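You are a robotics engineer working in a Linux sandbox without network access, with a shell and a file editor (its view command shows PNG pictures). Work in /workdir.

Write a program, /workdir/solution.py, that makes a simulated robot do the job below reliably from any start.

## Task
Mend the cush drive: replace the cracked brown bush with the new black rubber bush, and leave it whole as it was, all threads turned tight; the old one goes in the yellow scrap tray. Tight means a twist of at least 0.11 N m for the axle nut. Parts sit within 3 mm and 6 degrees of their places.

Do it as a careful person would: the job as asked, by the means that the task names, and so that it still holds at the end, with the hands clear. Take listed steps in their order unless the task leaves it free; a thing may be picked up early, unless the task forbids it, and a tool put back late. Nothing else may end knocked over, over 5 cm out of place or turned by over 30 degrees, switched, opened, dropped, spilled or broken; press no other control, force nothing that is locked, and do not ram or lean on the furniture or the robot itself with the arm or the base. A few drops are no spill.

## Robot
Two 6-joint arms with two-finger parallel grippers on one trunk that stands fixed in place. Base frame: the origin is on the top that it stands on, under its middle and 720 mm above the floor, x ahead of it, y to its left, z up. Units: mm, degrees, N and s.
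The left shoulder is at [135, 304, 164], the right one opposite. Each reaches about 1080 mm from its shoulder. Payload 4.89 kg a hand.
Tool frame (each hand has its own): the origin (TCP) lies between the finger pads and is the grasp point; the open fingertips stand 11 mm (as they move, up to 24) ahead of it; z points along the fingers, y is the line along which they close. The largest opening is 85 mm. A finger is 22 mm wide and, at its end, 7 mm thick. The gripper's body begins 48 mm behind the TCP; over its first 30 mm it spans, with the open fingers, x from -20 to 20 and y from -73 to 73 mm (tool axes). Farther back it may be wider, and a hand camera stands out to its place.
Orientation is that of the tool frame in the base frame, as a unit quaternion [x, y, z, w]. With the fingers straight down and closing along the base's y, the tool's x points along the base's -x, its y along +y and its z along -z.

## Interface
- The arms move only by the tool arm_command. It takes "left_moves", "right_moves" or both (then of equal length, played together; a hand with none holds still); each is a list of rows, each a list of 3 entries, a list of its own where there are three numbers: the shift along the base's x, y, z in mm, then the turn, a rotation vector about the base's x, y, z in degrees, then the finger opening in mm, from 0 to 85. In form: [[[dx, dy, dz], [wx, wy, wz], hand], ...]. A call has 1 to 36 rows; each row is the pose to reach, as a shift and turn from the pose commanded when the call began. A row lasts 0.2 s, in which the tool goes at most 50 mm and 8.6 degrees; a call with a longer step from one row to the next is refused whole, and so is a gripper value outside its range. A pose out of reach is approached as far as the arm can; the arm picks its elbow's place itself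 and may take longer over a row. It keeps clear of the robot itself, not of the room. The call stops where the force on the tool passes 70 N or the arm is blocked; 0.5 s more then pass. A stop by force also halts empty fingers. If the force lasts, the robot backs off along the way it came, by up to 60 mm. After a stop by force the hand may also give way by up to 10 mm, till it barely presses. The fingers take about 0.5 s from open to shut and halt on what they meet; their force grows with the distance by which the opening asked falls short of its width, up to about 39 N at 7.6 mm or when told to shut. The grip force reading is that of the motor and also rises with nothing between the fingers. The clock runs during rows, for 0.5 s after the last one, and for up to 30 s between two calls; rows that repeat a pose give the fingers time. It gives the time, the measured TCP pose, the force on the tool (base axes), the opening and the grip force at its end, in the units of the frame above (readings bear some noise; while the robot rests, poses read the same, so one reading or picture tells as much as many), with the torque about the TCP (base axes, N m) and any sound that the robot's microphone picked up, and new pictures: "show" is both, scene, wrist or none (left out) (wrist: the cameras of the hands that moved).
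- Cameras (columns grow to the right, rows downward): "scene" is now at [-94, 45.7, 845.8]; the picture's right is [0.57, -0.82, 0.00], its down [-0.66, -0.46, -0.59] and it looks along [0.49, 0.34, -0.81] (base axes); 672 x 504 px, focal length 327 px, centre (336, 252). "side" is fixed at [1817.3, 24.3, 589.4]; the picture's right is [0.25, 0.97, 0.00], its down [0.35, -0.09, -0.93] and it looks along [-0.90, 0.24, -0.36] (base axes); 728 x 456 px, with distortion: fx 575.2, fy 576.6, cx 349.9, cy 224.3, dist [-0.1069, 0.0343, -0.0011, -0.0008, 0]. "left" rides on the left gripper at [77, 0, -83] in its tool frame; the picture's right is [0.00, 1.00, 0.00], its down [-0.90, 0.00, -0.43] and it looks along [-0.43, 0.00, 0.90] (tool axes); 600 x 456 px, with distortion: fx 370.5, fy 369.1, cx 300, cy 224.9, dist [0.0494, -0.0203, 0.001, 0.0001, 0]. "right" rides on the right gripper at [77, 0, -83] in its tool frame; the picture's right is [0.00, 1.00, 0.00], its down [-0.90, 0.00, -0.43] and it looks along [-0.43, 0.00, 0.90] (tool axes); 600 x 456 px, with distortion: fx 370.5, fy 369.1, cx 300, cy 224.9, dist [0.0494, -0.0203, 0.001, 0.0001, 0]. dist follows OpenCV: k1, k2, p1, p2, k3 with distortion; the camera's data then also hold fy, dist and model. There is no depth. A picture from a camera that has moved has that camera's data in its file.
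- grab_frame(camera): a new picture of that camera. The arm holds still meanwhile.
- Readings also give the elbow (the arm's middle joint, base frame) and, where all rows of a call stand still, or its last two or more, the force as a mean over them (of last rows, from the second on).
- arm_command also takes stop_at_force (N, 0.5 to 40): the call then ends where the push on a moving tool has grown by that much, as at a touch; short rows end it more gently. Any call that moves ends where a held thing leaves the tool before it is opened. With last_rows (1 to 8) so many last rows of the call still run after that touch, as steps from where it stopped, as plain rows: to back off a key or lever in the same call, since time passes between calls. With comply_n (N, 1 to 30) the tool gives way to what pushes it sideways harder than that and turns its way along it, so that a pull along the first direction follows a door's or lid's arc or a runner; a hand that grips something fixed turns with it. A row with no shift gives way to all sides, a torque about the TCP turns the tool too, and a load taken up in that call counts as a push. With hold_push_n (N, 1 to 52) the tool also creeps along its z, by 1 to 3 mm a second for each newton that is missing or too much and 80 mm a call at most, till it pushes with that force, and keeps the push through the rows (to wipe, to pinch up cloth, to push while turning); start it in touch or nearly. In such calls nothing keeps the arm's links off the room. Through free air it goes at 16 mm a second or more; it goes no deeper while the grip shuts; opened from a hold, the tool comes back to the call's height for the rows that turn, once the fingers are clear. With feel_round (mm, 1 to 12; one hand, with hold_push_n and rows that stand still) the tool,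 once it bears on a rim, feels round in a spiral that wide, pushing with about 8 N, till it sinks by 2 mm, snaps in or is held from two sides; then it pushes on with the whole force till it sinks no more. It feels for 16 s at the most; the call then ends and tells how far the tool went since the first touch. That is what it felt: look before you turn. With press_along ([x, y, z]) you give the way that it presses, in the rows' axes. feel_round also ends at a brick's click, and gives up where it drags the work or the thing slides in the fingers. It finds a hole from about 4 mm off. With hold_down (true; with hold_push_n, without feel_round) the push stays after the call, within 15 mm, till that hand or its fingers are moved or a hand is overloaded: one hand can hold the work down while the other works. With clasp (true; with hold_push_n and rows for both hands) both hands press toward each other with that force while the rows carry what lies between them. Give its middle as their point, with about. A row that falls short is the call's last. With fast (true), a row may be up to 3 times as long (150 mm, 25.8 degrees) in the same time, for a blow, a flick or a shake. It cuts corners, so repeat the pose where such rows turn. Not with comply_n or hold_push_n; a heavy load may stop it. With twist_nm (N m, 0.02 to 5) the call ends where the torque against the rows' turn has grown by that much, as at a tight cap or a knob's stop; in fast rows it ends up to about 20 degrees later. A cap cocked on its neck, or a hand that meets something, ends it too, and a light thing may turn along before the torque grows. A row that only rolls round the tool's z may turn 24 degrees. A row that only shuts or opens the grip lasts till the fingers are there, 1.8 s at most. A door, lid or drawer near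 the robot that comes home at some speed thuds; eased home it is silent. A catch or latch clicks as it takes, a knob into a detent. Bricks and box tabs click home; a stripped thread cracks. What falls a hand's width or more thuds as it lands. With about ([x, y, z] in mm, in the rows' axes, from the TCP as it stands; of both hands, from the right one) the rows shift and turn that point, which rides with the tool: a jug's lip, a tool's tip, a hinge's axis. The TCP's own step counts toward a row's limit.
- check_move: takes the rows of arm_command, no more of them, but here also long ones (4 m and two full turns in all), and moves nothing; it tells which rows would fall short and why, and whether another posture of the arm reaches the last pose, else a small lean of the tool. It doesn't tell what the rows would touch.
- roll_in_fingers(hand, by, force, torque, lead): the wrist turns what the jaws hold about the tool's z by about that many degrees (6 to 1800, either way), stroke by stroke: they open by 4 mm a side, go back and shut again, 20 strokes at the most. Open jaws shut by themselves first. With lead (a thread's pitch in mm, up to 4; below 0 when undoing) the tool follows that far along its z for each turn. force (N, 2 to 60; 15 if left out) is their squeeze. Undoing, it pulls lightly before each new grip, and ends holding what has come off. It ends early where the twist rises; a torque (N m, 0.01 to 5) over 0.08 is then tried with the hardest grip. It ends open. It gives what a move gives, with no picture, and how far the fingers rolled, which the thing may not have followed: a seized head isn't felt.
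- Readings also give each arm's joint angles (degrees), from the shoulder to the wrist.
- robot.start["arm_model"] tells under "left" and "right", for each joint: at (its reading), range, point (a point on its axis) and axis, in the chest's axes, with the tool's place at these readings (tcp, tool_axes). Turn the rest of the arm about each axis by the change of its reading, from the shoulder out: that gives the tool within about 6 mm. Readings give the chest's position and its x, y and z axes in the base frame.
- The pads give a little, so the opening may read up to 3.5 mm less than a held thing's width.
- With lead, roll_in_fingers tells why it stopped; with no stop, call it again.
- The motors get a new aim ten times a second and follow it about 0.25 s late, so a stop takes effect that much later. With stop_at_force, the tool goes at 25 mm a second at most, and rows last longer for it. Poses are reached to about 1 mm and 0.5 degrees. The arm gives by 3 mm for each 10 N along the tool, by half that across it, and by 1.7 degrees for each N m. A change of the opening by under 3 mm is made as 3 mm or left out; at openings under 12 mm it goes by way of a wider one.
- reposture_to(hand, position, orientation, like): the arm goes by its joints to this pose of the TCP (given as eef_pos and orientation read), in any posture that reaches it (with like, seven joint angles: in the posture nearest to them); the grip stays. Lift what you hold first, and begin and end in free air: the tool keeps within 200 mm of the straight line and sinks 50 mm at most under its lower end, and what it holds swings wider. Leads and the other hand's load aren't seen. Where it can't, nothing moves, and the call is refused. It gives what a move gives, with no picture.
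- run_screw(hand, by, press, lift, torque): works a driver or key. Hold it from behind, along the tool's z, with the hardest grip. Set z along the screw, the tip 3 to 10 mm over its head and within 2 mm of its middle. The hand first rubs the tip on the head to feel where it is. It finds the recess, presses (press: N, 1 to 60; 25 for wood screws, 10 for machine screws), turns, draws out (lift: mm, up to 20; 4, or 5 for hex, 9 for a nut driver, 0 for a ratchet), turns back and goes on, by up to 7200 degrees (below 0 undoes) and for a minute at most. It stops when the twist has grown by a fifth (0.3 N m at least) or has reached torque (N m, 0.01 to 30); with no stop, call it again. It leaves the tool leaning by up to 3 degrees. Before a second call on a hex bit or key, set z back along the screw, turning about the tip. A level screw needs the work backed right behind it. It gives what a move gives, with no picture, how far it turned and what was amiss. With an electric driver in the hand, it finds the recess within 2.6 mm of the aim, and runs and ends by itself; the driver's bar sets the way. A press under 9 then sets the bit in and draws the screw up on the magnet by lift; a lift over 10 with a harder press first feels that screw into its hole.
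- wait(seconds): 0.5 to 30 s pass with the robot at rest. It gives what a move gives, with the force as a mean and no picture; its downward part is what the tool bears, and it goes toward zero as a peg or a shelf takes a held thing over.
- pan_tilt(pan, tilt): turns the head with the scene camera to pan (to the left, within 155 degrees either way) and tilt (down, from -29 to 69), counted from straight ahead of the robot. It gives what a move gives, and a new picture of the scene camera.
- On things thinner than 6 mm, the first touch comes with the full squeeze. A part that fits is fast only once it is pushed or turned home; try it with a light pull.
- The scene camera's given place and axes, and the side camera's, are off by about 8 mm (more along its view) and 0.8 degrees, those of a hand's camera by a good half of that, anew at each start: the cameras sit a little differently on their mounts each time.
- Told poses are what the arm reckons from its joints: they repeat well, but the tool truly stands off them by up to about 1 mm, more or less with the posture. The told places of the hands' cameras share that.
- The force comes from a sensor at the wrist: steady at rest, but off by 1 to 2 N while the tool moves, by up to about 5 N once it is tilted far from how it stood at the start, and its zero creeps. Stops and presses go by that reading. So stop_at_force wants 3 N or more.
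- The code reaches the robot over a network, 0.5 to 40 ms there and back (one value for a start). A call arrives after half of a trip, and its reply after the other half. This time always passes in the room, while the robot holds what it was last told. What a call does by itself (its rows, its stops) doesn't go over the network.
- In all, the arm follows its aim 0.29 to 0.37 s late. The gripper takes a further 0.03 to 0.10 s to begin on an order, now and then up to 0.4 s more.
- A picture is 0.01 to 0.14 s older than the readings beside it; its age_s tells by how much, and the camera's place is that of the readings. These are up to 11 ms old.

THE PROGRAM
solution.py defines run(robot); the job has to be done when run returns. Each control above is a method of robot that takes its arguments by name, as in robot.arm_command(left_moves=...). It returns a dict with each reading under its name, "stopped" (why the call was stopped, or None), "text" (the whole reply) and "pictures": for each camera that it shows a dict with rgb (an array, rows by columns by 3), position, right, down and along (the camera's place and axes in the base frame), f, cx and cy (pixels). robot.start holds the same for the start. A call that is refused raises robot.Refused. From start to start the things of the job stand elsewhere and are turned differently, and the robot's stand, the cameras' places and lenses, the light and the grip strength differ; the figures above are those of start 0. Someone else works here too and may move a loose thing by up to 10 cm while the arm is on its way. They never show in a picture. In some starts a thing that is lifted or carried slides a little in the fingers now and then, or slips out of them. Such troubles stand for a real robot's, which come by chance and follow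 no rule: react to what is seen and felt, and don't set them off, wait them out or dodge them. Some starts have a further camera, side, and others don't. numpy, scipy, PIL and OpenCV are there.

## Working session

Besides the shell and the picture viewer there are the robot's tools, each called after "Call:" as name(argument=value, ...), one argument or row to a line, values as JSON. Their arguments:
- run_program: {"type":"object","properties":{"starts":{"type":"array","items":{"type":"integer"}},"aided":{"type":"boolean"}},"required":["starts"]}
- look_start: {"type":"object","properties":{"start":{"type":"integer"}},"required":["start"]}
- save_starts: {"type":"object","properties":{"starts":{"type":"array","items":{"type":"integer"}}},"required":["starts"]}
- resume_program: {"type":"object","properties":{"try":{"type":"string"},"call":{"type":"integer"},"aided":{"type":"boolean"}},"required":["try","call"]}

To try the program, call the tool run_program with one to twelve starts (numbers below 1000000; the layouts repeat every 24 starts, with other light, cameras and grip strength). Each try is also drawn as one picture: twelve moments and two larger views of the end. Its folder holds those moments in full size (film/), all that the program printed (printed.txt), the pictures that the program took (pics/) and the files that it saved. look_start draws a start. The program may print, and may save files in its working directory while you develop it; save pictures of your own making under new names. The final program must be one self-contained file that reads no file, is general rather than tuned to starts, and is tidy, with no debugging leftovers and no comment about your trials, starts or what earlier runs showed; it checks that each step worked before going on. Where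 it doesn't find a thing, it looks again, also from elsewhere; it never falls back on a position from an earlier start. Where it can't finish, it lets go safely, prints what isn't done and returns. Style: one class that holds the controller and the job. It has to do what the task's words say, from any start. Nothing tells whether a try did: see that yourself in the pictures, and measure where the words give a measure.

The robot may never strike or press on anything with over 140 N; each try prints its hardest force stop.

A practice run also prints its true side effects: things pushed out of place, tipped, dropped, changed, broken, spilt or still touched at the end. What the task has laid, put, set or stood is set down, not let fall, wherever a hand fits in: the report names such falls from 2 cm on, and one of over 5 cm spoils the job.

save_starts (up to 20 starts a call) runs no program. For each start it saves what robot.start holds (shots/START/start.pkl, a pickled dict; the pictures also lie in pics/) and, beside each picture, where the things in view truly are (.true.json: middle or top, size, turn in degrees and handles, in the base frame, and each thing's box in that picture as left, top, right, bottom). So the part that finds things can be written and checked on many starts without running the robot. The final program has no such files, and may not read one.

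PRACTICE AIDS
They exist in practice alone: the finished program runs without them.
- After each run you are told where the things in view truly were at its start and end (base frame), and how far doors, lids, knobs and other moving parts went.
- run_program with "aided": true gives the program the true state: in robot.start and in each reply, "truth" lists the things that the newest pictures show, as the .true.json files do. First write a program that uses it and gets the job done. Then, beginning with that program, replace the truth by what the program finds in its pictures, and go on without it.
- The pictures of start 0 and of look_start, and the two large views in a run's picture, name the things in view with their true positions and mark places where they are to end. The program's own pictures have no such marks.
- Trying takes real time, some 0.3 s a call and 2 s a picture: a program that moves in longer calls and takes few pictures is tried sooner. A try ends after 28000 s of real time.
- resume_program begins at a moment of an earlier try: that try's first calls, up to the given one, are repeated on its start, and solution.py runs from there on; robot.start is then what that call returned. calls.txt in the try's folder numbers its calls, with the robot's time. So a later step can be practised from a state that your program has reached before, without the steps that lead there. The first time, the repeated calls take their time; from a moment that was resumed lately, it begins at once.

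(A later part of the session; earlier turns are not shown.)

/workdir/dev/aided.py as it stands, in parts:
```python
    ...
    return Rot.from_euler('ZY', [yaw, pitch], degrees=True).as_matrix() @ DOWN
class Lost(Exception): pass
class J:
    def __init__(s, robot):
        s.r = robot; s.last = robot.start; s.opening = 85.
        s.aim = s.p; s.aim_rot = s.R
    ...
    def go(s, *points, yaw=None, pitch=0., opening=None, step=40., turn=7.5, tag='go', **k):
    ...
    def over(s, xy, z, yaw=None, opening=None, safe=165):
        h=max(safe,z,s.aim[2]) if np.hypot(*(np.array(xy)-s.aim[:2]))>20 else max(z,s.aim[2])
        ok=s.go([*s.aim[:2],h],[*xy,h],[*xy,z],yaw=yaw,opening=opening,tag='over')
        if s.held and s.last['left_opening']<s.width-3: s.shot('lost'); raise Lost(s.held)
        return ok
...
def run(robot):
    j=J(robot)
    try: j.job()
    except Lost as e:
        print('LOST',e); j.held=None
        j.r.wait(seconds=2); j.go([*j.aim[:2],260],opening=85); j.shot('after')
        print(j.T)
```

Call:
run_program(
  starts=[1,2,3,4,5,6],
  aided=true,
)

```text
start 1: the program ran to its end; ended at 153 s after 95 calls; force stops 1, the hardest at 70 N; side effects: none; picture: runs/010_start1/film.png
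truly, at the start (base frame, mm): sprocket carrier middle [700.0, 375.0, 59.0], turned 0.0 degrees; wheel spacer middle [700.0, 375.0, 83.0], turned 0.0 degrees; thick axle washer middle [700.0, 375.0, 93.0], turned 0.0 degrees; black rubber bush middle [672.0, 347.0, 44.0], turned 0.0 degrees; black rubber bush middle [735.0, 250.0, 12.0], turned -64.0 degrees; axle nut middle [700.0, 375.0, 102.0], turned 0.0 degrees; cracked brown bush middle [728.0, 347.0, 44.0], turned 0.0 degrees; scrap top [920.0, 375.0, 4.0], turned 0.0 degrees; leaflet middle [750.0, 671.0, 133.0], turned 13.0 degrees
truly, at the end (base frame, mm): sprocket carrier middle [737.0, 351.0, 77.0], turned -62.0 degrees; wheel spacer middle [490.0, 260.0, 6.0], turned 0.0 degrees; thick axle washer middle [550.0, 441.0, 4.0], turned 0.0 degrees; black rubber bush middle [728.0, 403.0, 44.0], turned 0.0 degrees; black rubber bush middle [672.0, 403.0, 44.0], turned 0.0 degrees; black rubber bush middle [672.0, 347.0, 44.0], turned 0.0 degrees; black rubber bush middle [735.0, 250.0, 12.0], turned -64.0 degrees; axle nut middle [560.0, 290.0, 6.0], turned 120.0 degrees; cracked brown bush middle [728.0, 347.0, 44.0], turned 0.0 degrees; scrap top [920.0, 375.0, 4.0], turned 0.0 degrees; yellow scrap tray middle [920.0, 375.0, 15.0], turned 0.0 degrees; leaflet middle [750.0, 671.0, 133.0], turned 13.0 degrees
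0. ] [-0.3 -1.4 -0. ] F [2.4, -0.9, 0.5] T [0.02, 0.02, 0.0] o 43.5 g 18.6 stopped in row 4 (left hand): the force on the tool passed its limit at 70 N (the readings are from after the stop); the commanded pose is now the measured one ['stops so far: 1, the hardest at 70 N']
jaws t 146.5 p [734.7, 342.9, 112.5] e [ 6.7 -4.1  0.1] [-0.4 -1.3 -0. ] F [0.4, -0.4, -2.2] T [-0.05, 0.02, -0.03] o 43.5 g 37.2  ['stops so far: 1, the hardest at 70 N']
   HELD cracked brown bush [ 9.1 -2.6 68.3] yaw 0.0 tilt 0 [728.0, 347.0, 44.0]
lift t 148.5 p [734.4, 342.9, 131.0] e [ 5.4 -3.5  0. ] [-0.4 -1.1 -0. ] F [0.0, 0.2, -0.4] T [-0.03, 0.0, -0.03] o 16.5 g 0.0 stopped in row 7 (left hand): the held thing left the tool; the commanded pose is now the measured one ['stops so far: 1, the hardest at 70 N']
   HELD cracked brown bush [ 9.  -2.3 86.8] yaw 0.0 tilt 0 [728.0, 347.0, 44.0]
LOST cracked brown bush
go t 152.5 p [733.9, 342.6, 260.0] e [ 4.9 -3.8  0. ] [-0.5 -1.2 -0. ] F [-0.2, 0.3, -0.4] T [-0.06, -0.03, -0.02] o 85.2 g 0.0  ['stops so far: 1, the hardest at 70 N']
{'sprocket carrier': {'name': 'sprocket carrier', 'centre': [737.0, 351.0, 77.0], 'size': [150.0, 150.0, 36.0], 'yaw': -62.0, 'tilt': 47, 'foot_top_z': [6.0, 147.0]}, 'wheel spacer': {'name': 'wheel spacer', 'centre': [490.0, 260.0, 6.0], 'size': [23.0, 23.0, 12.0], 'yaw': 0.0, 'tilt': 0, 'foot_top_z': [0.0, 12.0]}, 'thick axle washer': {'name': 'thick axle washer', 'centre': [550.0, 441.0, 4.0], 'size': [32.0, 32.0, 7.0], 'yaw': 0.0, 'tilt': 0, 'foot_top_z': [0.0, 7.0]}, 'black rubber bush': {'name': 'black rubber bush', 'centre': [735.0, 250.0, 12.0], 'size': [26.0, 26.0, 24.0], 'yaw': -64.0, 'tilt': 0, 'foot_top_z': [0.0, 24.0]}, 'axle nut': {'name': 'axle nut', 'centre': [560.0, 290.0, 6.0], 'size': [24.0, 24.0, 12.0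], 'yaw': 120.0, 'tilt': 0, 'foot_top_z': [0.0, 12.0]}, 'cracked brown bush': {'name': 'cracked brown bush', 'centre': [728.0, 347.0, 44.0], 'size': [26.0, 26.0, 24.0], 'yaw': 0.0, 'tilt': 0, 'foot_top_z': [32.0, 56.0]}, 'scrap': {'name': 'scrap', 'top': [920.0, 375.0, 4.0], 'size': [124.0, 94.0], 'yaw': 0.0}, 'leaflet': {'name': 'leaflet', 'centre': [750.0, 671.0, 133.0], 'size': [420.0, 193.0, 265.0], 'yaw': 13.0, 'tilt': 0, 'foot_top_z': [0.0, 265.0]}, 'yellow scrap tray': {'name': 'yellow scrap tray', 'centre': [920.0, 375.0, 15.0], 'size': [130.0, 100.0, 30.0], 'yaw': 0.0, 'tilt': 0, 'foot_top_z': [0.0, 30.0]}, 'hub': array([700., 375.]), 'seat': array([728.28427125, 346.71572875])}

start 2: the program crashed; ended at 145 s after 85 calls; force stops 0; side effects: cd sprocket is still touched; picture: runs/010_start2/film.png
truly, at the start (base frame, mm): sprocket carrier middle [700.0, 375.0, 59.0], turned 0.0 degrees; wheel spacer middle [700.0, 375.0, 83.0], turned 0.0 degrees; thick axle washer middle [700.0, 375.0, 93.0], turned 0.0 degrees; black rubber bush middle [672.0, 347.0, 44.0], turned 0.0 degrees; black rubber bush middle [556.0, 406.0, 12.0], turned 130.0 degrees; axle nut middle [700.0, 375.0, 102.0], turned 0.0 degrees; scrap top [920.0, 375.0, 4.0], turned 0.0 degrees; leaflet middle [693.0, 691.0, 133.0], turned 3.0 degrees
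truly, at the end (base frame, mm): sprocket carrier middle [700.0, 375.0, 134.0], turned -2.0 degrees; wheel spacer middle [380.0, 260.0, 6.0], turned 0.0 degrees; thick axle washer middle [490.0, 259.0, 4.0], turned 0.0 degrees; black rubber bush middle [672.0, 403.0, 44.0], turned 0.0 degrees; black rubber bush middle [672.0, 347.0, 44.0], turned 0.0 degrees; black rubber bush middle [556.0, 406.0, 12.0], turned 130.0 degrees; axle nut middle [559.0, 289.0, 6.0], turned 120.0 degrees; cracked brown bush middle [728.0, 347.0, 44.0], turned 0.0 degrees; scrap top [920.0, 375.0, 4.0], turned 0.0 degrees; yellow scrap tray middle [920.0, 375.0, 15.0], turned 0.0 degrees; leaflet middle [693.0, 691.0, 133.0], turned 3.0 degrees
er t 125.5 p [379.5, 259.5, 33.9] e [-0.5 -0.5 -0.1] [ 0.2  0.1 -0.2] F [0.8, -0.4, 1.4] T [0.06, 0.1, 0.02] o 22.7 g 44.0  
   HELD wheel spacer [ 0.5  0.4 19.9] yaw 0.0 tilt 0 [379.0, 260.0, 14.0]
set t 127.0 p [380.0, 259.6, 25.7] e [ 0.  -0.4  0. ] [0.2 0.1 0. ] F [-0.2, -0.9, 2.5] T [0.1, -0.11, 0.02] o 22.7 g 44.4 stopped in row 4 (left hand): the force on the tool changed by as much as was asked; the commanded pose now lies on the row's line, as far along as the tool got 
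jaws t 128.0 p [380.0, 259.6, 25.6] e [ 0.  -0.4 -0.1] [0.2 0.1 0. ] F [-0.5, -0.5, 2.0] T [0.05, -0.1, 0.02] o 37.5 g 0.1  
over t 131.5 p [699.7, 375.3, 144.3] e [-0.3  0.3 -0.2] [-0.1 -0.1  0.3] F [0.2, -0.1, 0.7] T [0.01, 0.0, 0.04] o 55.7 g 0.1  
go t 133.0 p [700.3, 375.4, 89.3] e [ 0.3  0.4 -0.2] [-0.1 -0.2  0.3] F [-0.4, 0.3, 1.2] T [-0.06, -0.06, 0.02] o 55.7 g 0.1  
jaws t 134.5 p [700.1, 375.3, 89.3] e [ 0.1  0.2 -0.2] [-0.1 -0.2  0.3] F [-0.4, 1.5, 1.5] T [-0.13, 0.02, 0.02] o 44.0 g 48.1  
   HELD sprocket carrier [ 0.2 -0.2 30.3] yaw 0.0 tilt 0 [700.0, 375.0, 59.0]
lift t 137.2 p [699.4, 375.1, 164.1] e [-0.6  0.  -0.4] [-0.1 -0.1  0.3] F [0.1, 0.0, -5.6] T [-0.01, 0.0, 0.0] o 44.0 g 47.5  
over t 140.0 p [429.9, 369.8, 56.5] e [-0.1 -0.2  0. ] [0.1 0.  0.2] F [0.3, -0.2, -4.4] T [0.01, 0.02, 0.01] o 44.0 g 47.6  
   HELD sprocket carrier [ 0.9  0.1 35.5] yaw -2.0 tilt 1 [429.0, 370.0, 21.0]
set t 141.2 p [429.6, 369.5, 53.3] e [-0.4 -0.5  0. ] [0.1 0.1 0. ] F [0.2, 1.0, -4.1] T [-0.16, 0.02, 0.02] o 44.0 g 46.9 stopped in row 3 (left hand): the force on the tool changed by as much as was asked; the commanded pose now lies on the row's line, as far along as the tool got 
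jaws t 142.2 p [429.6, 369.5, 53.3] e [-0.4 -0.5  0. ] [0.1 0.1 0. ] F [0.5, 1.1, 0.9] T [-0.17, 0.05, 0.02] o 56.3 g 0.0  
over t 145.1 p [700.1, 374.4, 169.9] e [ 0.1 -0.6 -0.1] [ 0.3  0.1 -0.2] F [-0.3, 0.2, -4.7] T [-0.05, -0.03, 0.0] o 44.0 g 19.6  
Traceback (most recent call last):
  File "solution.py", line 158, in run
    try: j.job()
         ~~~~~^^
  File "solution.py", line 127, in job
    seat=np.array(s.T['cracked brown bush']['centre'][:2]); d=seat-H; seat=H+40*d/np.linalg.norm(d); s.T['seat']=seat
                  ~~~^^^^^^^^^^^^^^^^^^^^^^
KeyError: 'cracked brown bush'

start 3: the program ran to its end; ended at 185 s after 112 calls; force stops 1, the hardest at 70 N; side effects: none; picture: runs/010_start3/film.png
truly, at the start (base frame, mm): sprocket carrier middle [700.0, 375.0, 59.0], turned 0.0 degrees; wheel spacer middle [700.0, 375.0, 83.0], turned 0.0 degrees; thick axle washer middle [700.0, 375.0, 93.0], turned 0.0 degrees; black rubber bush middle [428.0, 442.0, 12.0], turned 89.0 degrees; axle nut middle [700.0, 375.0, 102.0], turned 0.0 degrees; cracked brown bush middle [728.0, 347.0, 44.0], turned 0.0 degrees; scrap top [920.0, 375.0, 4.0], turned 0.0 degrees; leaflet middle [619.0, 618.0, 133.0], turned 6.0 degrees
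truly, at the end (base frame, mm): sprocket carrier middle [721.0, 348.0, 82.0], turned -60.0 degrees; wheel spacer middle [360.0, 401.0, 6.0], turned 0.0 degrees; thick axle washer middle [540.0, 411.0, 4.0], turned 0.0 degrees; black rubber bush middle [728.0, 403.0, 44.0], turned 0.0 degrees; black rubber bush middle [672.0, 403.0, 44.0], turned 0.0 degrees; black rubber bush middle [672.0, 347.0, 44.0], turned 0.0 degrees; black rubber bush middle [428.0, 442.0, 12.0], turned 89.0 degrees; axle nut middle [571.0, 272.0, 6.0], turned 120.0 degrees; cracked brown bush middle [728.0, 347.0, 44.0], turned 0.0 degrees; scrap top [925.0, 377.0, 4.0], turned 0.0 degrees; yellow scrap tray middle [925.0, 377.0, 15.0], turned 0.0 degrees; leaflet middle [620.0, 619.0, 133.0], turned 5.0 degrees
ommanded pose now lies on the row's line, as far along as the tool got ['stops so far: 1, the hardest at 70 N']
feel t 180.1 p [735.1, 339.5, 103.5] e [0. 0. 0.] [-1.6 -0.6  0. ] F [2.5, -1.3, -4.3] T [0.07, 0.07, -0.03] o 43.6 g 40.8 stopped in row 2 (left hand): it sank and bears again, or is held from two sides; the commanded pose is now the measured one ['the left tool went since the first touch: [0.6, -3.0, -3.0]', 'stops so far: 1, the hardest at 70 N']
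fit t 181.1 p [735.1, 339.4, 103.4] e [ 0.  -0.1  0. ] [-1.6 -0.6  0. ] F [1.3, -0.8, -5.3] T [0.05, 0.04, 0.01] o 43.6 g 40.3 stopped in row 2 (left hand): the force on the tool changed by as much as was asked; the commanded pose now lies on the row's line, as far along as the tool got ['stops so far: 1, the hardest at 70 N']
   HELD black rubber bush [ 288.2 -151.1   85.5] yaw 89.0 tilt 0 [428.0, 442.0, 12.0]
LOST stuck black rubber bush
go t 185.1 p [734.7, 339.6, 260.3] e [-0.4  0.1  0.3] [-1.7 -0.7  0. ] F [0.5, -0.3, -0.6] T [0.06, 0.08, 0.0] o 85.3 g 0.0  ['stops so far: 1, the hardest at 70 N']
{'sprocket carrier': {'name': 'sprocket carrier', 'centre': [721.0, 348.0, 82.0], 'size': [150.0, 150.0, 36.0], 'yaw': -60.0, 'tilt': 50, 'foot_top_z': [11.0, 152.0]}, 'wheel spacer': {'name': 'wheel spacer', 'centre': [360.0, 401.0, 6.0], 'size': [23.0, 23.0, 12.0], 'yaw': 0.0, 'tilt': 0, 'foot_top_z': [0.0, 12.0]}, 'thick axle washer': {'name': 'thick axle washer', 'centre': [540.0, 411.0, 4.0], 'size': [32.0, 32.0, 7.0], 'yaw': 0.0, 'tilt': 0, 'foot_top_z': [0.0, 7.0]}, 'black rubber bush': {'name': 'black rubber bush', 'centre': [428.0, 442.0, 12.0], 'size': [26.0, 26.0, 24.0], 'yaw': 89.0, 'tilt': 0, 'foot_top_z': [0.0, 24.0]}, 'axle nut': {'name': 'axle nut', 'centre': [571.0, 272.0, 6.0], 'size': [24.0, 24.0, 12.0], 'yaw': 120.0, 'tilt': 0, 'foot_top_z': [0.0, 12.0]}, 'cracked brown bush': {'name': 'cracked brown bush', 'centre': [728.0, 347.0, 44.0], 'size': [26.0, 26.0, 24.0], 'yaw': 0.0, 'tilt': 0, 'foot_top_z': [32.0, 56.0]}, 'scrap': {'name': 'scrap', 'top': [925.0, 377.0, 4.0], 'size': [124.0, 94.0], 'yaw': 0.0}, 'leaflet': {'name': 'leaflet', 'centre': [620.0, 619.0, 133.0], 'size': [420.0, 193.0, 265.0], 'yaw': 5.0, 'tilt': 0, 'foot_top_z': [0.0, 265.0]}, 'yellow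 scrap tray': {'name': 'yellow scrap tray', 'centre': [925.0, 377.0, 15.0], 'size': [130.0, 100.0, 30.0], 'yaw': 0.0, 'tilt': 0, 'foot_top_z': [0.0, 30.0]}, 'hub': array([700., 375.]), 'seat': array([728.28427125, 346.71572875])}

start 4: the program ran to its end; ended at 194 s after 112 calls; force stops 1, the hardest at 70 N; side effects: none; picture: runs/010_start4/film.png
truly, at the start (base frame, mm): sprocket carrier middle [700.0, 425.0, 59.0], turned 0.0 degrees; wheel spacer middle [700.0, 425.0, 83.0], turned 0.0 degrees; thick axle washer middle [700.0, 425.0, 93.0], turned 0.0 degrees; black rubber bush middle [672.0, 397.0, 44.0], turned 0.0 degrees; black rubber bush middle [585.0, 341.0, 12.0], turned -88.0 degrees; axle nut middle [700.0, 425.0, 102.0], turned 0.0 degrees; cracked brown bush middle [728.0, 397.0, 44.0], turned 0.0 degrees; scrap top [920.0, 425.0, 4.0], turned 0.0 degrees; leaflet middle [572.0, 753.0, 133.0], turned 5.0 degrees
truly, at the end (base frame, mm): sprocket carrier middle [726.0, 391.0, 77.0], turned -27.0 degrees; wheel spacer middle [410.0, 491.0, 6.0], turned -12.0 degrees; thick axle washer middle [490.0, 491.0, 4.0], turned 0.0 degrees; black rubber bush middle [728.0, 453.0, 44.0], turned 0.0 degrees; black rubber bush middle [672.0, 453.0, 44.0], turned 0.0 degrees; black rubber bush middle [672.0, 397.0, 44.0], turned 0.0 degrees; black rubber bush middle [586.0, 342.0, 12.0], turned -88.0 degrees; axle nut middle [541.0, 441.0, 6.0], turned 120.0 degrees; cracked brown bush middle [728.0, 397.0, 44.0], turned 2.0 degrees; scrap top [930.0, 422.0, 4.0], turned -2.0 degrees; yellow scrap tray middle [930.0, 422.0, 15.0], turned -2.0 degrees; leaflet middle [572.0, 753.0, 133.0], turned 5.0 degrees
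 -0.04, 0.05] o 43.7 g 37.7 stopped in row 3 (left hand): the force on the tool changed by as much as was asked; the commanded pose now lies on the row's line, as far along as the tool got ['stops so far: 1, the hardest at 70 N']
feel t 188.6 p [736.8, 381.3, 107.8] e [0. 0. 0.] [-0.2 -1.4 -0. ] F [1.8, 5.3, 5.9] T [0.11, -0.03, -0.09] o 43.2 g 36.2  ['the left tool went since the first touch: [0.9, -11.0, 1.8]', 'stops so far: 1, the hardest at 70 N']
fit t 189.6 p [736.7, 381.5, 107.7] e [-0.1  0.2  0. ] [-0.1 -1.1 -0. ] F [0.5, 3.0, -1.4] T [0.0, 0.01, -0.05] o 43.2 g 36.0 stopped in row 2 (left hand): the force on the tool changed by as much as was asked; the commanded pose now lies on the row's line, as far along as the tool got ['stops so far: 1, the hardest at 70 N']
   HELD black rubber bush [  69.  -141.5   92.9] yaw -88.0 tilt 0 [586.0, 342.0, 12.0]
LOST stuck black rubber bush
go t 193.7 p [735.9, 379.2, 260.2] e [-0.9 -2.1  0.2] [-0.2 -1.   0.1] F [-0.2, 0.1, 0.2] T [-0.02, -0.02, -0.01] o 85.1 g 0.1  ['stops so far: 1, the hardest at 70 N']
{'sprocket carrier': {'name': 'sprocket carrier', 'centre': [726.0, 391.0, 77.0], 'size': [150.0, 150.0, 36.0], 'yaw': -27.0, 'tilt': 47, 'foot_top_z': [5.0, 149.0]}, 'wheel spacer': {'name': 'wheel spacer', 'centre': [410.0, 491.0, 6.0], 'size': [23.0, 23.0, 12.0], 'yaw': -12.0, 'tilt': 0, 'foot_top_z': [0.0, 12.0]}, 'thick axle washer': {'name': 'thick axle washer', 'centre': [490.0, 491.0, 4.0], 'size': [32.0, 32.0, 7.0], 'yaw': 0.0, 'tilt': 0, 'foot_top_z': [0.0, 7.0]}, 'black rubber bush': {'name': 'black rubber bush', 'centre': [586.0, 342.0, 12.0], 'size': [26.0, 26.0, 24.0], 'yaw': -88.0, 'tilt': 0, 'foot_top_z': [0.0, 24.0]}, 'axle nut': {'name': 'axle nut', 'centre': [541.0, 441.0, 6.0], 'size': [24.0, 24.0, 12.0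], 'yaw': 120.0, 'tilt': 0, 'foot_top_z': [0.0, 12.0]}, 'cracked brown bush': {'name': 'cracked brown bush', 'centre': [728.0, 397.0, 44.0], 'size': [26.0, 26.0, 24.0], 'yaw': 2.0, 'tilt': 0, 'foot_top_z': [32.0, 56.0]}, 'scrap': {'name': 'scrap', 'top': [930.0, 422.0, 4.0], 'size': [124.0, 94.0], 'yaw': -2.0}, 'leaflet': {'name': 'leaflet', 'centre': [572.0, 753.0, 133.0], 'size': [420.0, 193.0, 265.0], 'yaw': 5.0, 'tilt': 0, 'foot_top_z': [0.0, 265.0]}, 'yellow scrap tray': {'name': 'yellow scrap tray', 'centre': [930.0, 422.0, 15.0], 'size': [130.0, 100.0, 30.0], 'yaw': -2.0, 'tilt': 0, 'foot_top_z': [0.0, 30.0]}, 'hub': array([700., 425.]), 'seat': array([728.28427125, 396.71572875])}

start 5: the program ran to its end; ended at 175 s after 112 calls; force stops 1, the hardest at 87 N; side effects: none; picture: runs/010_start5/film.png
truly, at the start (base frame, mm): sprocket carrier middle [700.0, 375.0, 59.0], turned 0.0 degrees; wheel spacer middle [700.0, 375.0, 83.0], turned 0.0 degrees; thick axle washer middle [700.0, 375.0, 93.0], turned 0.0 degrees; black rubber bush middle [520.0, 324.0, 12.0], turned 134.0 degrees; axle nut middle [700.0, 375.0, 102.0], turned 0.0 degrees; cracked brown bush middle [728.0, 347.0, 44.0], turned 0.0 degrees; scrap top [920.0, 375.0, 4.0], turned 0.0 degrees; leaflet middle [738.0, 689.0, 133.0], turned -16.0 degrees
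truly, at the end (base frame, mm): sprocket carrier middle [737.0, 347.0, 76.0], turned -70.0 degrees; wheel spacer middle [480.0, 260.0, 6.0], turned -1.0 degrees; thick axle washer middle [540.0, 400.0, 4.0], turned 0.0 degrees; black rubber bush middle [728.0, 403.0, 44.0], turned 0.0 degrees; black rubber bush middle [672.0, 403.0, 44.0], turned 0.0 degrees; black rubber bush middle [672.0, 347.0, 44.0], turned 0.0 degrees; black rubber bush middle [520.0, 324.0, 12.0], turned 135.0 degrees; axle nut middle [570.0, 260.0, 6.0], turned 120.0 degrees; cracked brown bush middle [728.0, 347.0, 44.0], turned 2.0 degrees; scrap top [929.0, 371.0, 4.0], turned 0.0 degrees; yellow scrap tray middle [929.0, 371.0, 15.0], turned 0.0 degrees; leaflet middle [738.0, 689.0, 133.0], turned -16.0 degrees
nded pose now lies on the row's line, as far along as the tool got ['stops so far: 1, the hardest at 87 N']
feel t 170.4 p [735.6, 340.2, 104.1] e [0. 0. 0.] [-0.6 -0.8 -0. ] F [0.2, 1.3, -3.9] T [-0.04, 0.03, -0.03] o 44.1 g 35.9 stopped in row 2 (left hand): it sank and bears again, or is held from two sides; the commanded pose is now the measured one ['the left tool went since the first touch: [-0.5, -1.8, 0.0]', 'stops so far: 1, the hardest at 87 N']
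fit t 171.4 p [735.4, 340.2, 104.1] e [-0.2  0.   0. ] [-0.7 -0.7 -0. ] F [-0.1, 0.4, -4.5] T [-0.02, 0.0, -0.01] o 44.1 g 36.2 stopped in row 2 (left hand): the force on the tool changed by as much as was asked; the commanded pose now lies on the row's line, as far along as the tool got ['stops so far: 1, the hardest at 87 N']
   HELD black rubber bush [ 144.1 -162.4   89.6] yaw 135.0 tilt 0 [520.0, 324.0, 12.0]
LOST stuck black rubber bush
go t 175.4 p [735.4, 340.2, 260.5] e [-0.2  0.   0.5] [-0.6 -0.9 -0. ] F [0.2, -0.1, 0.0] T [0.01, 0.02, 0.0] o 85.2 g 0.0  ['stops so far: 1, the hardest at 87 N']
{'sprocket carrier': {'name': 'sprocket carrier', 'centre': [737.0, 347.0, 76.0], 'size': [150.0, 150.0, 36.0], 'yaw': -70.0, 'tilt': 47, 'foot_top_z': [6.0, 147.0]}, 'wheel spacer': {'name': 'wheel spacer', 'centre': [480.0, 260.0, 6.0], 'size': [23.0, 23.0, 12.0], 'yaw': -1.0, 'tilt': 0, 'foot_top_z': [0.0, 12.0]}, 'thick axle washer': {'name': 'thick axle washer', 'centre': [540.0, 400.0, 4.0], 'size': [32.0, 32.0, 7.0], 'yaw': 0.0, 'tilt': 0, 'foot_top_z': [0.0, 7.0]}, 'black rubber bush': {'name': 'black rubber bush', 'centre': [520.0, 324.0, 12.0], 'size': [26.0, 26.0, 24.0], 'yaw': 135.0, 'tilt': 0, 'foot_top_z': [0.0, 24.0]}, 'axle nut': {'name': 'axle nut', 'centre': [570.0, 260.0, 6.0], 'size': [24.0, 24.0, 12.0], 'yaw': 120.0, 'tilt': 0, 'foot_top_z': [0.0, 12.0]}, 'cracked brown bush': {'name': 'cracked brown bush', 'centre': [728.0, 347.0, 44.0], 'size': [26.0, 26.0, 24.0], 'yaw': 2.0, 'tilt': 0, 'foot_top_z': [32.0, 56.0]}, 'scrap': {'name': 'scrap', 'top': [929.0, 371.0, 4.0], 'size': [124.0, 94.0], 'yaw': 0.0}, 'leaflet': {'name': 'leaflet', 'centre': [738.0, 689.0, 133.0], 'size': [420.0, 193.0, 265.0], 'yaw': -16.0, 'tilt': 0, 'foot_top_z': [0.0, 265.0]},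 'yellow scrap tray': {'name': 'yellow scrap tray', 'centre': [929.0, 371.0, 15.0], 'size': [130.0, 100.0, 30.0], 'yaw': 0.0, 'tilt': 0, 'foot_top_z': [0.0, 30.0]}, 'hub': array([700., 375.]), 'seat': array([728.28427125, 346.71572875])}

start 6: the program crashed; ended at 141 s after 85 calls; force stops 0; side effects: cd sprocket is still touched; picture: runs/010_start6/film.png
truly, at the start (base frame, mm): sprocket carrier middle [700.0, 375.0, 59.0], turned 0.0 degrees; wheel spacer middle [700.0, 375.0, 83.0], turned 0.0 degrees; thick axle washer middle [700.0, 375.0, 93.0], turned 0.0 degrees; black rubber bush middle [672.0, 347.0, 44.0], turned 0.0 degrees; black rubber bush middle [707.0, 261.0, 12.0], turned -71.0 degrees; axle nut middle [700.0, 375.0, 102.0], turned 0.0 degrees; scrap top [920.0, 375.0, 4.0], turned 0.0 degrees
truly, at the end (base frame, mm): sprocket carrier middle [701.0, 375.0, 138.0], turned 0.0 degrees; wheel spacer middle [490.0, 260.0, 6.0], turned 0.0 degrees; thick axle washer middle [550.0, 440.0, 4.0], turned 0.0 degrees; black rubber bush middle [728.0, 403.0, 44.0], turned 0.0 degrees; black rubber bush middle [672.0, 403.0, 44.0], turned 0.0 degrees; black rubber bush middle [672.0, 347.0, 44.0], turned 0.0 degrees; black rubber bush middle [707.0, 261.0, 12.0], turned -71.0 degrees; axle nut middle [560.0, 290.0, 6.0], turned 120.0 degrees; cracked brown bush middle [728.0, 347.0, 44.0], turned 0.0 degrees; scrap top [920.0, 375.0, 4.0], turned 0.0 degrees; yellow scrap tray middle [920.0, 375.0, 15.0], turned 0.0 degrees; leaflet middle [754.0, 658.0, 133.0], turned -6.0 degrees
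6 p [489.8, 259.7, 33.6] e [-0.2 -0.3 -0.4] [0.1 0.2 0. ] F [-0.2, 0.3, -0.5] T [-0.03, -0.03, 0.01] o 22.9 g 33.1  
   HELD wheel spacer [-0.3  0.3 19.6] yaw 0.0 tilt 0 [490.0, 260.0, 14.0]
set t 124.0 p [490.3, 259.8, 25.8] e [ 0.3 -0.2  0. ] [0.1 0.2 0. ] F [0.0, -0.1, 0.8] T [0.02, -0.06, 0.01] o 22.9 g 33.8 stopped in row 4 (left hand): the force on the tool changed by as much as was asked; the commanded pose now lies on the row's line, as far along as the tool got 
jaws t 125.1 p [490.3, 259.7, 25.7] e [ 0.3 -0.3 -0.1] [0.1 0.2 0. ] F [-0.4, -0.4, 0.1] T [0.04, -0.06, 0.0] o 38.0 g 0.1  
over t 127.9 p [699.8, 375.6, 144.1] e [-0.2  0.6 -0.4] [0. 0. 0.] F [-0.6, 0.2, 0.1] T [-0.03, -0.08, 0.01] o 56.1 g 0.0  
go t 129.4 p [700.1, 375.0, 89.0] e [ 0.1  0.  -0.5] [ 0.  -0.1  0. ] F [-0.2, 0.4, -0.2] T [-0.07, -0.02, 0.0] o 56.1 g 0.1  
jaws t 130.4 p [700.0, 375.0, 89.2] e [-0.   0.  -0.2] [ 0.1 -0.1  0. ] F [-0.7, 0.8, 0.0] T [-0.07, -0.03, 0.03] o 44.1 g 36.0  
   HELD sprocket carrier [ 0.1 -0.1 30.2] yaw 0.0 tilt 0 [700.0, 375.0, 59.0]
lift t 133.1 p [699.7, 374.8, 164.6] e [-0.3 -0.2  0.2] [ 0.  -0.1  0. ] F [-0.2, -0.3, -5.9] T [0.04, -0.01, 0.0] o 44.1 g 35.6  
over t 135.9 p [439.4, 370.1, 56.5] e [-0.6  0.1  0. ] [ 0.  -0.1  0. ] F [-0.4, 0.2, -5.8] T [-0.02, -0.07, 0.02] o 44.1 g 35.5  
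   HELD sprocket carrier [ 0.5 -0.1 29.5] yaw 0.0 tilt 0 [439.0, 370.0, 27.0]
set t 137.4 p [440.4, 370.2, 47.8] e [0.4 0.2 0. ] [ 0.  -0.1  0. ] F [-0.3, 0.2, -5.3] T [-0.04, -0.03, 0.01] o 44.1 g 36.1 stopped in row 4 (left hand): the force on the tool changed by as much as was asked; the commanded pose now lies on the row's line, as far along as the tool got 
jaws t 138.4 p [440.5, 370.2, 47.9] e [0.5 0.2 0.1] [ 0.  -0.1  0. ] F [-0.4, 0.3, 0.2] T [-0.06, -0.05, 0.01] o 56.7 g 0.0  
over t 141.4 p [700.0, 374.7, 169.4] e [ 0.  -0.3 -0.6] [0.  0.1 0. ] F [-0.8, 0.2, -5.8] T [-0.04, -0.09, -0.01] o 44.1 g 17.9  
Traceback (most recent call last):
  File "solution.py", line 158, in run
    try: j.job()
         ~~~~~^^
  File "solution.py", line 127, in job
    seat=np.array(s.T['cracked brown bush']['centre'][:2]); d=seat-H; seat=H+40*d/np.linalg.norm(d); s.T['seat']=seat
                  ~~~^^^^^^^^^^^^^^^^^^^^^^
KeyError: 'cracked brown bush'
```

```bash
cd /workdir; for d in $(ls -d runs/* | tail -6); do echo == $d; grep -E "HELD|MOVED|LOST|seat|feel|heard|left the|slip" $d/printed.txt | cut -c1-260; done
```

```text
== runs/010_start1
   HELD axle nut [-0.3 -0.3 23.2] yaw -120.0 tilt 0 [700.0, 375.0, 113.0]
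   HELD axle nut [ 0.1 -0.  23.9] yaw 120.0 tilt 0 [560.0, 290.0, 13.0]
   HELD thick axle washer [-0.5  0.  21.2] yaw 0.0 tilt 0 [700.0, 375.0, 93.0]
   HELD thick axle washer [-0.3  0.4 20.9] yaw 0.0 tilt 0 [550.0, 441.0, 12.0]
   HELD wheel spacer [ 0.3  0.2 19.8] yaw 0.0 tilt 0 [700.0, 375.0, 83.0]
   HELD wheel spacer [ 0.4  0.2 19.8] yaw 0.0 tilt 0 [489.0, 260.0, 14.0]
   HELD sprocket carrier [ 0.1  0.3 30.4] yaw 0.0 tilt 0 [700.0, 375.0, 59.0]
   HELD sprocket carrier [ 0.5 -0.2 29.8] yaw 0.0 tilt 0 [439.0, 370.0, 27.0]
seat [ 28.28427125 -28.28427125]
   HELD cracked brown bush [ 9.1 -2.6 68.3] yaw 0.0 tilt 0 [728.0, 347.0, 44.0]
lift t 148.5 p [734.4, 342.9, 131.0] e [ 5.4 -3.5  0. ] [-0.4 -1.1 -0. ] F [0.0, 0.2, -0.4] T [-0.03, 0.0, -0.03] o 16.5 g 0.0 stopped in row 7 (left hand): the held thing left the tool; the commanded pose is now the measured one ['stops so far: 1, the hardest
   HELD cracked brown bush [ 9.  -2.3 86.8] yaw 0.0 tilt 0 [728.0, 347.0, 44.0]
LOST cracked brown bush
{'sprocket carrier': {'name': 'sprocket carrier', 'centre': [737.0, 351.0, 77.0], 'size': [150.0, 150.0, 36.0], 'yaw': -62.0, 'tilt': 47, 'foot_top_z': [6.0, 147.0]}, 'wheel spacer': {'name': 'wheel spacer', 'centre': [490.0, 260.0, 6.0], 'size': [23.0, 23.0, 
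== runs/010_start2
   HELD axle nut [-0.3 -0.2 24.1] yaw -120.0 tilt 0 [700.0, 375.0, 113.0]
   HELD axle nut [ 0.   0.2 23.9] yaw 120.0 tilt 0 [560.0, 289.0, 13.0]
   HELD thick axle washer [-0.   0.1 21.5] yaw 0.0 tilt 0 [700.0, 375.0, 93.0]
   HELD thick axle washer [-0.2 -0.5 21.3] yaw 0.0 tilt 0 [490.0, 259.0, 12.0]
   HELD wheel spacer [ 0.3  0.1 19.2] yaw 0.0 tilt 1 [700.0, 375.0, 84.0]
   HELD wheel spacer [ 0.5  0.4 19.9] yaw 0.0 tilt 0 [379.0, 260.0, 14.0]
   HELD sprocket carrier [ 0.2 -0.2 30.3] yaw 0.0 tilt 0 [700.0, 375.0, 59.0]
   HELD sprocket carrier [ 0.9  0.1 35.5] yaw -2.0 tilt 1 [429.0, 370.0, 21.0]
    seat=np.array(s.T['cracked brown bush']['centre'][:2]); d=seat-H; seat=H+40*d/np.linalg.norm(d); s.T['seat']=seat
== runs/010_start3
   HELD axle nut [-0.6 -0.7 23.5] yaw -120.0 tilt 0 [700.0, 375.0, 112.0]
   HELD axle nut [-0.8  0.6 23. ] yaw 120.0 tilt 0 [570.0, 272.0, 13.0]
   HELD thick axle washer [-0.4  1.1 21.4] yaw 0.0 tilt 0 [700.0, 375.0, 93.0]
   HELD thick axle washer [-0.2  0.3 21.1] yaw 0.0 tilt 1 [540.0, 411.0, 11.0]
   HELD wheel spacer [ 0.3  0.8 18.9] yaw 0.0 tilt 0 [700.0, 375.0, 84.0]
   HELD wheel spacer [ 0.3  0.2 19.4] yaw 0.0 tilt 0 [359.0, 400.0, 15.0]
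   HELD sprocket carrier [ 0.1  1.2 30.4] yaw 0.0 tilt 0 [700.0, 375.0, 59.0]
   HELD sprocket carrier [ 0.1  0.5 30.8] yaw -1.0 tilt 1 [459.0, 320.0, 26.0]
seat [ 28.28427125 -28.28427125]
   HELD cracked brown bush [11.9 -5.1 59.3] yaw 0.0 tilt 0 [728.0, 347.0, 44.0]
   HELD cracked brown bush [194.6 -26.8  15.6] yaw 0.0 tilt 0 [728.0, 347.0, 44.0]
   HELD black rubber bush [-0.   0.2 44.1] yaw 89.0 tilt 0 [428.0, 442.0, 12.0]
   HELD black rubber bush [ 286.5 -146.7   93.5] yaw 89.0 tilt 0 [428.0, 442.0, 12.0]
feel t 180.1 p [735.1, 339.5, 103.5] e [0. 0. 0.] [-1.6 -0.6  0. ] F [2.5, -1.3, -4.3] T [0.07, 0.07, -0.03] o 43.6 g 40.8 stopped in row 2 (left hand): it sank and bears again, or is held from two sides; the commanded pose is now the measured one ['the left t
   HELD black rubber bush [ 288.2 -151.1   85.5] yaw 89.0 tilt 0 [428.0, 442.0, 12.0]
LOST stuck black rubber bush
{'sprocket carrier': {'name': 'sprocket carrier', 'centre': [721.0, 348.0, 82.0], 'size': [150.0, 150.0, 36.0], 'yaw': -60.0, 'tilt': 50, 'foot_top_z': [11.0, 152.0]}, 'wheel spacer': {'name': 'wheel spacer', 'centre': [360.0, 401.0, 6.0], 'size': [23.0, 23.0,
== runs/010_start4
   HELD axle nut [-0.1 -0.1 23.3] yaw -120.0 tilt 0 [700.0, 425.0, 114.0]
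   HELD axle nut [-1.4  0.2 23.5] yaw 120.0 tilt 0 [541.0, 441.0, 13.0]
   HELD thick axle washer [ 0.4  0.1 20.5] yaw 0.0 tilt 0 [700.0, 425.0, 93.0]
   HELD thick axle washer [ 0.4  0.6 20. ] yaw 0.0 tilt 0 [489.0, 491.0, 13.0]
   HELD wheel spacer [ 0.2  0.2 19.9] yaw 0.0 tilt 0 [700.0, 425.0, 83.0]
   HELD wheel spacer [ 0.2  1.  20.1] yaw -12.0 tilt 0 [409.0, 491.0, 14.0]
   HELD sprocket carrier [ 0.2 -0.1 30.4] yaw 0.0 tilt 0 [700.0, 425.0, 59.0]
   HELD sprocket carrier [ 0.8 -0.1 29.6] yaw 0.0 tilt 0 [439.0, 370.0, 27.0]
seat [ 28.28427125 -28.28427125]
   HELD cracked brown bush [ 9.1 -0.9 63. ] yaw 0.0 tilt 0 [728.0, 397.0, 44.0]
   HELD cracked brown bush [198.7 -24.3  14.6] yaw 0.0 tilt 0 [728.0, 397.0, 44.0]
   HELD black rubber bush [ 4.1  2.8 44. ] yaw -88.0 tilt 1 [586.0, 341.0, 12.0]
   HELD black rubber bush [  71.2 -142.    92.2] yaw -88.0 tilt 0 [586.0, 342.0, 12.0]
feel t 188.6 p [736.8, 381.3, 107.8] e [0. 0. 0.] [-0.2 -1.4 -0. ] F [1.8, 5.3, 5.9] T [0.11, -0.03, -0.09] o 43.2 g 36.2  ['the left tool went since the first touch: [0.9, -11.0, 1.8]', 'stops so far: 1, the hardest at 70 N']
   HELD black rubber bush [  69.  -141.5   92.9] yaw -88.0 tilt 0 [586.0, 342.0, 12.0]
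LOST stuck black rubber bush
{'sprocket carrier': {'name': 'sprocket carrier', 'centre': [726.0, 391.0, 77.0], 'size': [150.0, 150.0, 36.0], 'yaw': -27.0, 'tilt': 47, 'foot_top_z': [5.0, 149.0]}, 'wheel spacer': {'name': 'wheel spacer', 'centre': [410.0, 491.0, 6.0], 'size': [23.0, 23.0, 
== runs/010_start5
   HELD axle nut [ 0.1  0.2 23.5] yaw -120.0 tilt 0 [700.0, 375.0, 113.0]
   HELD axle nut [ 0.3  0.  22.6] yaw 120.0 tilt 0 [570.0, 260.0, 14.0]
   HELD thick axle washer [-0.5  0.4 20.8] yaw 0.0 tilt 0 [700.0, 375.0, 93.0]
   HELD thick axle washer [-0.3 -0.2 20.8] yaw 0.0 tilt 0 [540.0, 400.0, 12.0]
   HELD wheel spacer [-0.   0.6 20. ] yaw 0.0 tilt 0 [700.0, 375.0, 83.0]
   HELD wheel spacer [-0.4 -0.  20. ] yaw 0.0 tilt 0 [480.0, 260.0, 14.0]
   HELD sprocket carrier [-0.5 -0.  30.4] yaw 0.0 tilt 0 [700.0, 375.0, 59.0]
   HELD sprocket carrier [-0.   0.1 29.5] yaw 0.0 tilt 0 [409.0, 390.0, 27.0]
seat [ 28.28427125 -28.28427125]
   HELD cracked brown bush [10.4 -1.6 61.9] yaw 0.0 tilt 0 [728.0, 347.0, 44.0]
   HELD cracked brown bush [199.1 -24.   13.1] yaw 0.0 tilt 0 [728.0, 347.0, 44.0]
   HELD black rubber bush [ 4.6  2.6 43.7] yaw 134.0 tilt 0 [520.0, 324.0, 12.0]
   HELD black rubber bush [ 139.9 -167.3   89. ] yaw 135.0 tilt 0 [520.0, 324.0, 12.0]
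feel t 170.4 p [735.6, 340.2, 104.1] e [0. 0. 0.] [-0.6 -0.8 -0. ] F [0.2, 1.3, -3.9] T [-0.04, 0.03, -0.03] o 44.1 g 35.9 stopped in row 2 (left hand): it sank and bears again, or is held from two sides; the commanded pose is now the measured one ['the left t
   HELD black rubber bush [ 144.1 -162.4   89.6] yaw 135.0 tilt 0 [520.0, 324.0, 12.0]
LOST stuck black rubber bush
{'sprocket carrier': {'name': 'sprocket carrier', 'centre': [737.0, 347.0, 76.0], 'size': [150.0, 150.0, 36.0], 'yaw': -70.0, 'tilt': 47, 'foot_top_z': [6.0, 147.0]}, 'wheel spacer': {'name': 'wheel spacer', 'centre': [480.0, 260.0, 6.0], 'size': [23.0, 23.0, 
== runs/010_start6
   HELD axle nut [ 0.1 -0.1 22.6] yaw -120.0 tilt 0 [700.0, 375.0, 114.0]
   HELD axle nut [ 0.  -0.2 23.6] yaw 120.0 tilt 0 [560.0, 290.0, 13.0]
   HELD thick axle washer [-0.2  0.2 21.1] yaw 0.0 tilt 0 [700.0, 375.0, 93.0]
   HELD thick axle washer [-0.2 -0.5 20.9] yaw 0.0 tilt 0 [550.0, 440.0, 12.0]
   HELD wheel spacer [-0.3  0.2 20.4] yaw 0.0 tilt 0 [700.0, 375.0, 83.0]
   HELD wheel spacer [-0.3  0.3 19.6] yaw 0.0 tilt 0 [490.0, 260.0, 14.0]
   HELD sprocket carrier [ 0.1 -0.1 30.2] yaw 0.0 tilt 0 [700.0, 375.0, 59.0]
   HELD sprocket carrier [ 0.5 -0.1 29.5] yaw 0.0 tilt 0 [439.0, 370.0, 27.0]
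    seat=np.array(s.T['cracked brown bush']['centre'][:2]); d=seat-H; seat=H+40*d/np.linalg.norm(d); s.T['seat']=seat
```

```bash
cd /workdir; python3 - <<'EOF'
s=open('dev/aided.py').read()
s=s.replace("""        ok=s.go([*s.aim[:2],h],[*xy,h],[*xy,z],yaw=yaw,opening=opening,tag='over')
""","""        if opening is not None and h-s.aim[2]>1: s.go([*s.aim[:2],h])
        ok=s.go([*s.aim[:2],h],[*xy,h],[*xy,z],yaw=yaw,opening=opening,tag='over')
""")
s=s.replace("class Lost(Exception): pass","""class Lost(Exception): pass
import builtins
_f=open('log.txt','w')
def print(*a): builtins.print(*a,file=_f,flush=True)""")
s=s.replace("print('LOST',e);","print('LOST',e); builtins.print('LOST',e);")
open('dev/aided.py','w').write(s)
EOF
cp dev/aided.py solution.py
```

```text
(no output)
```

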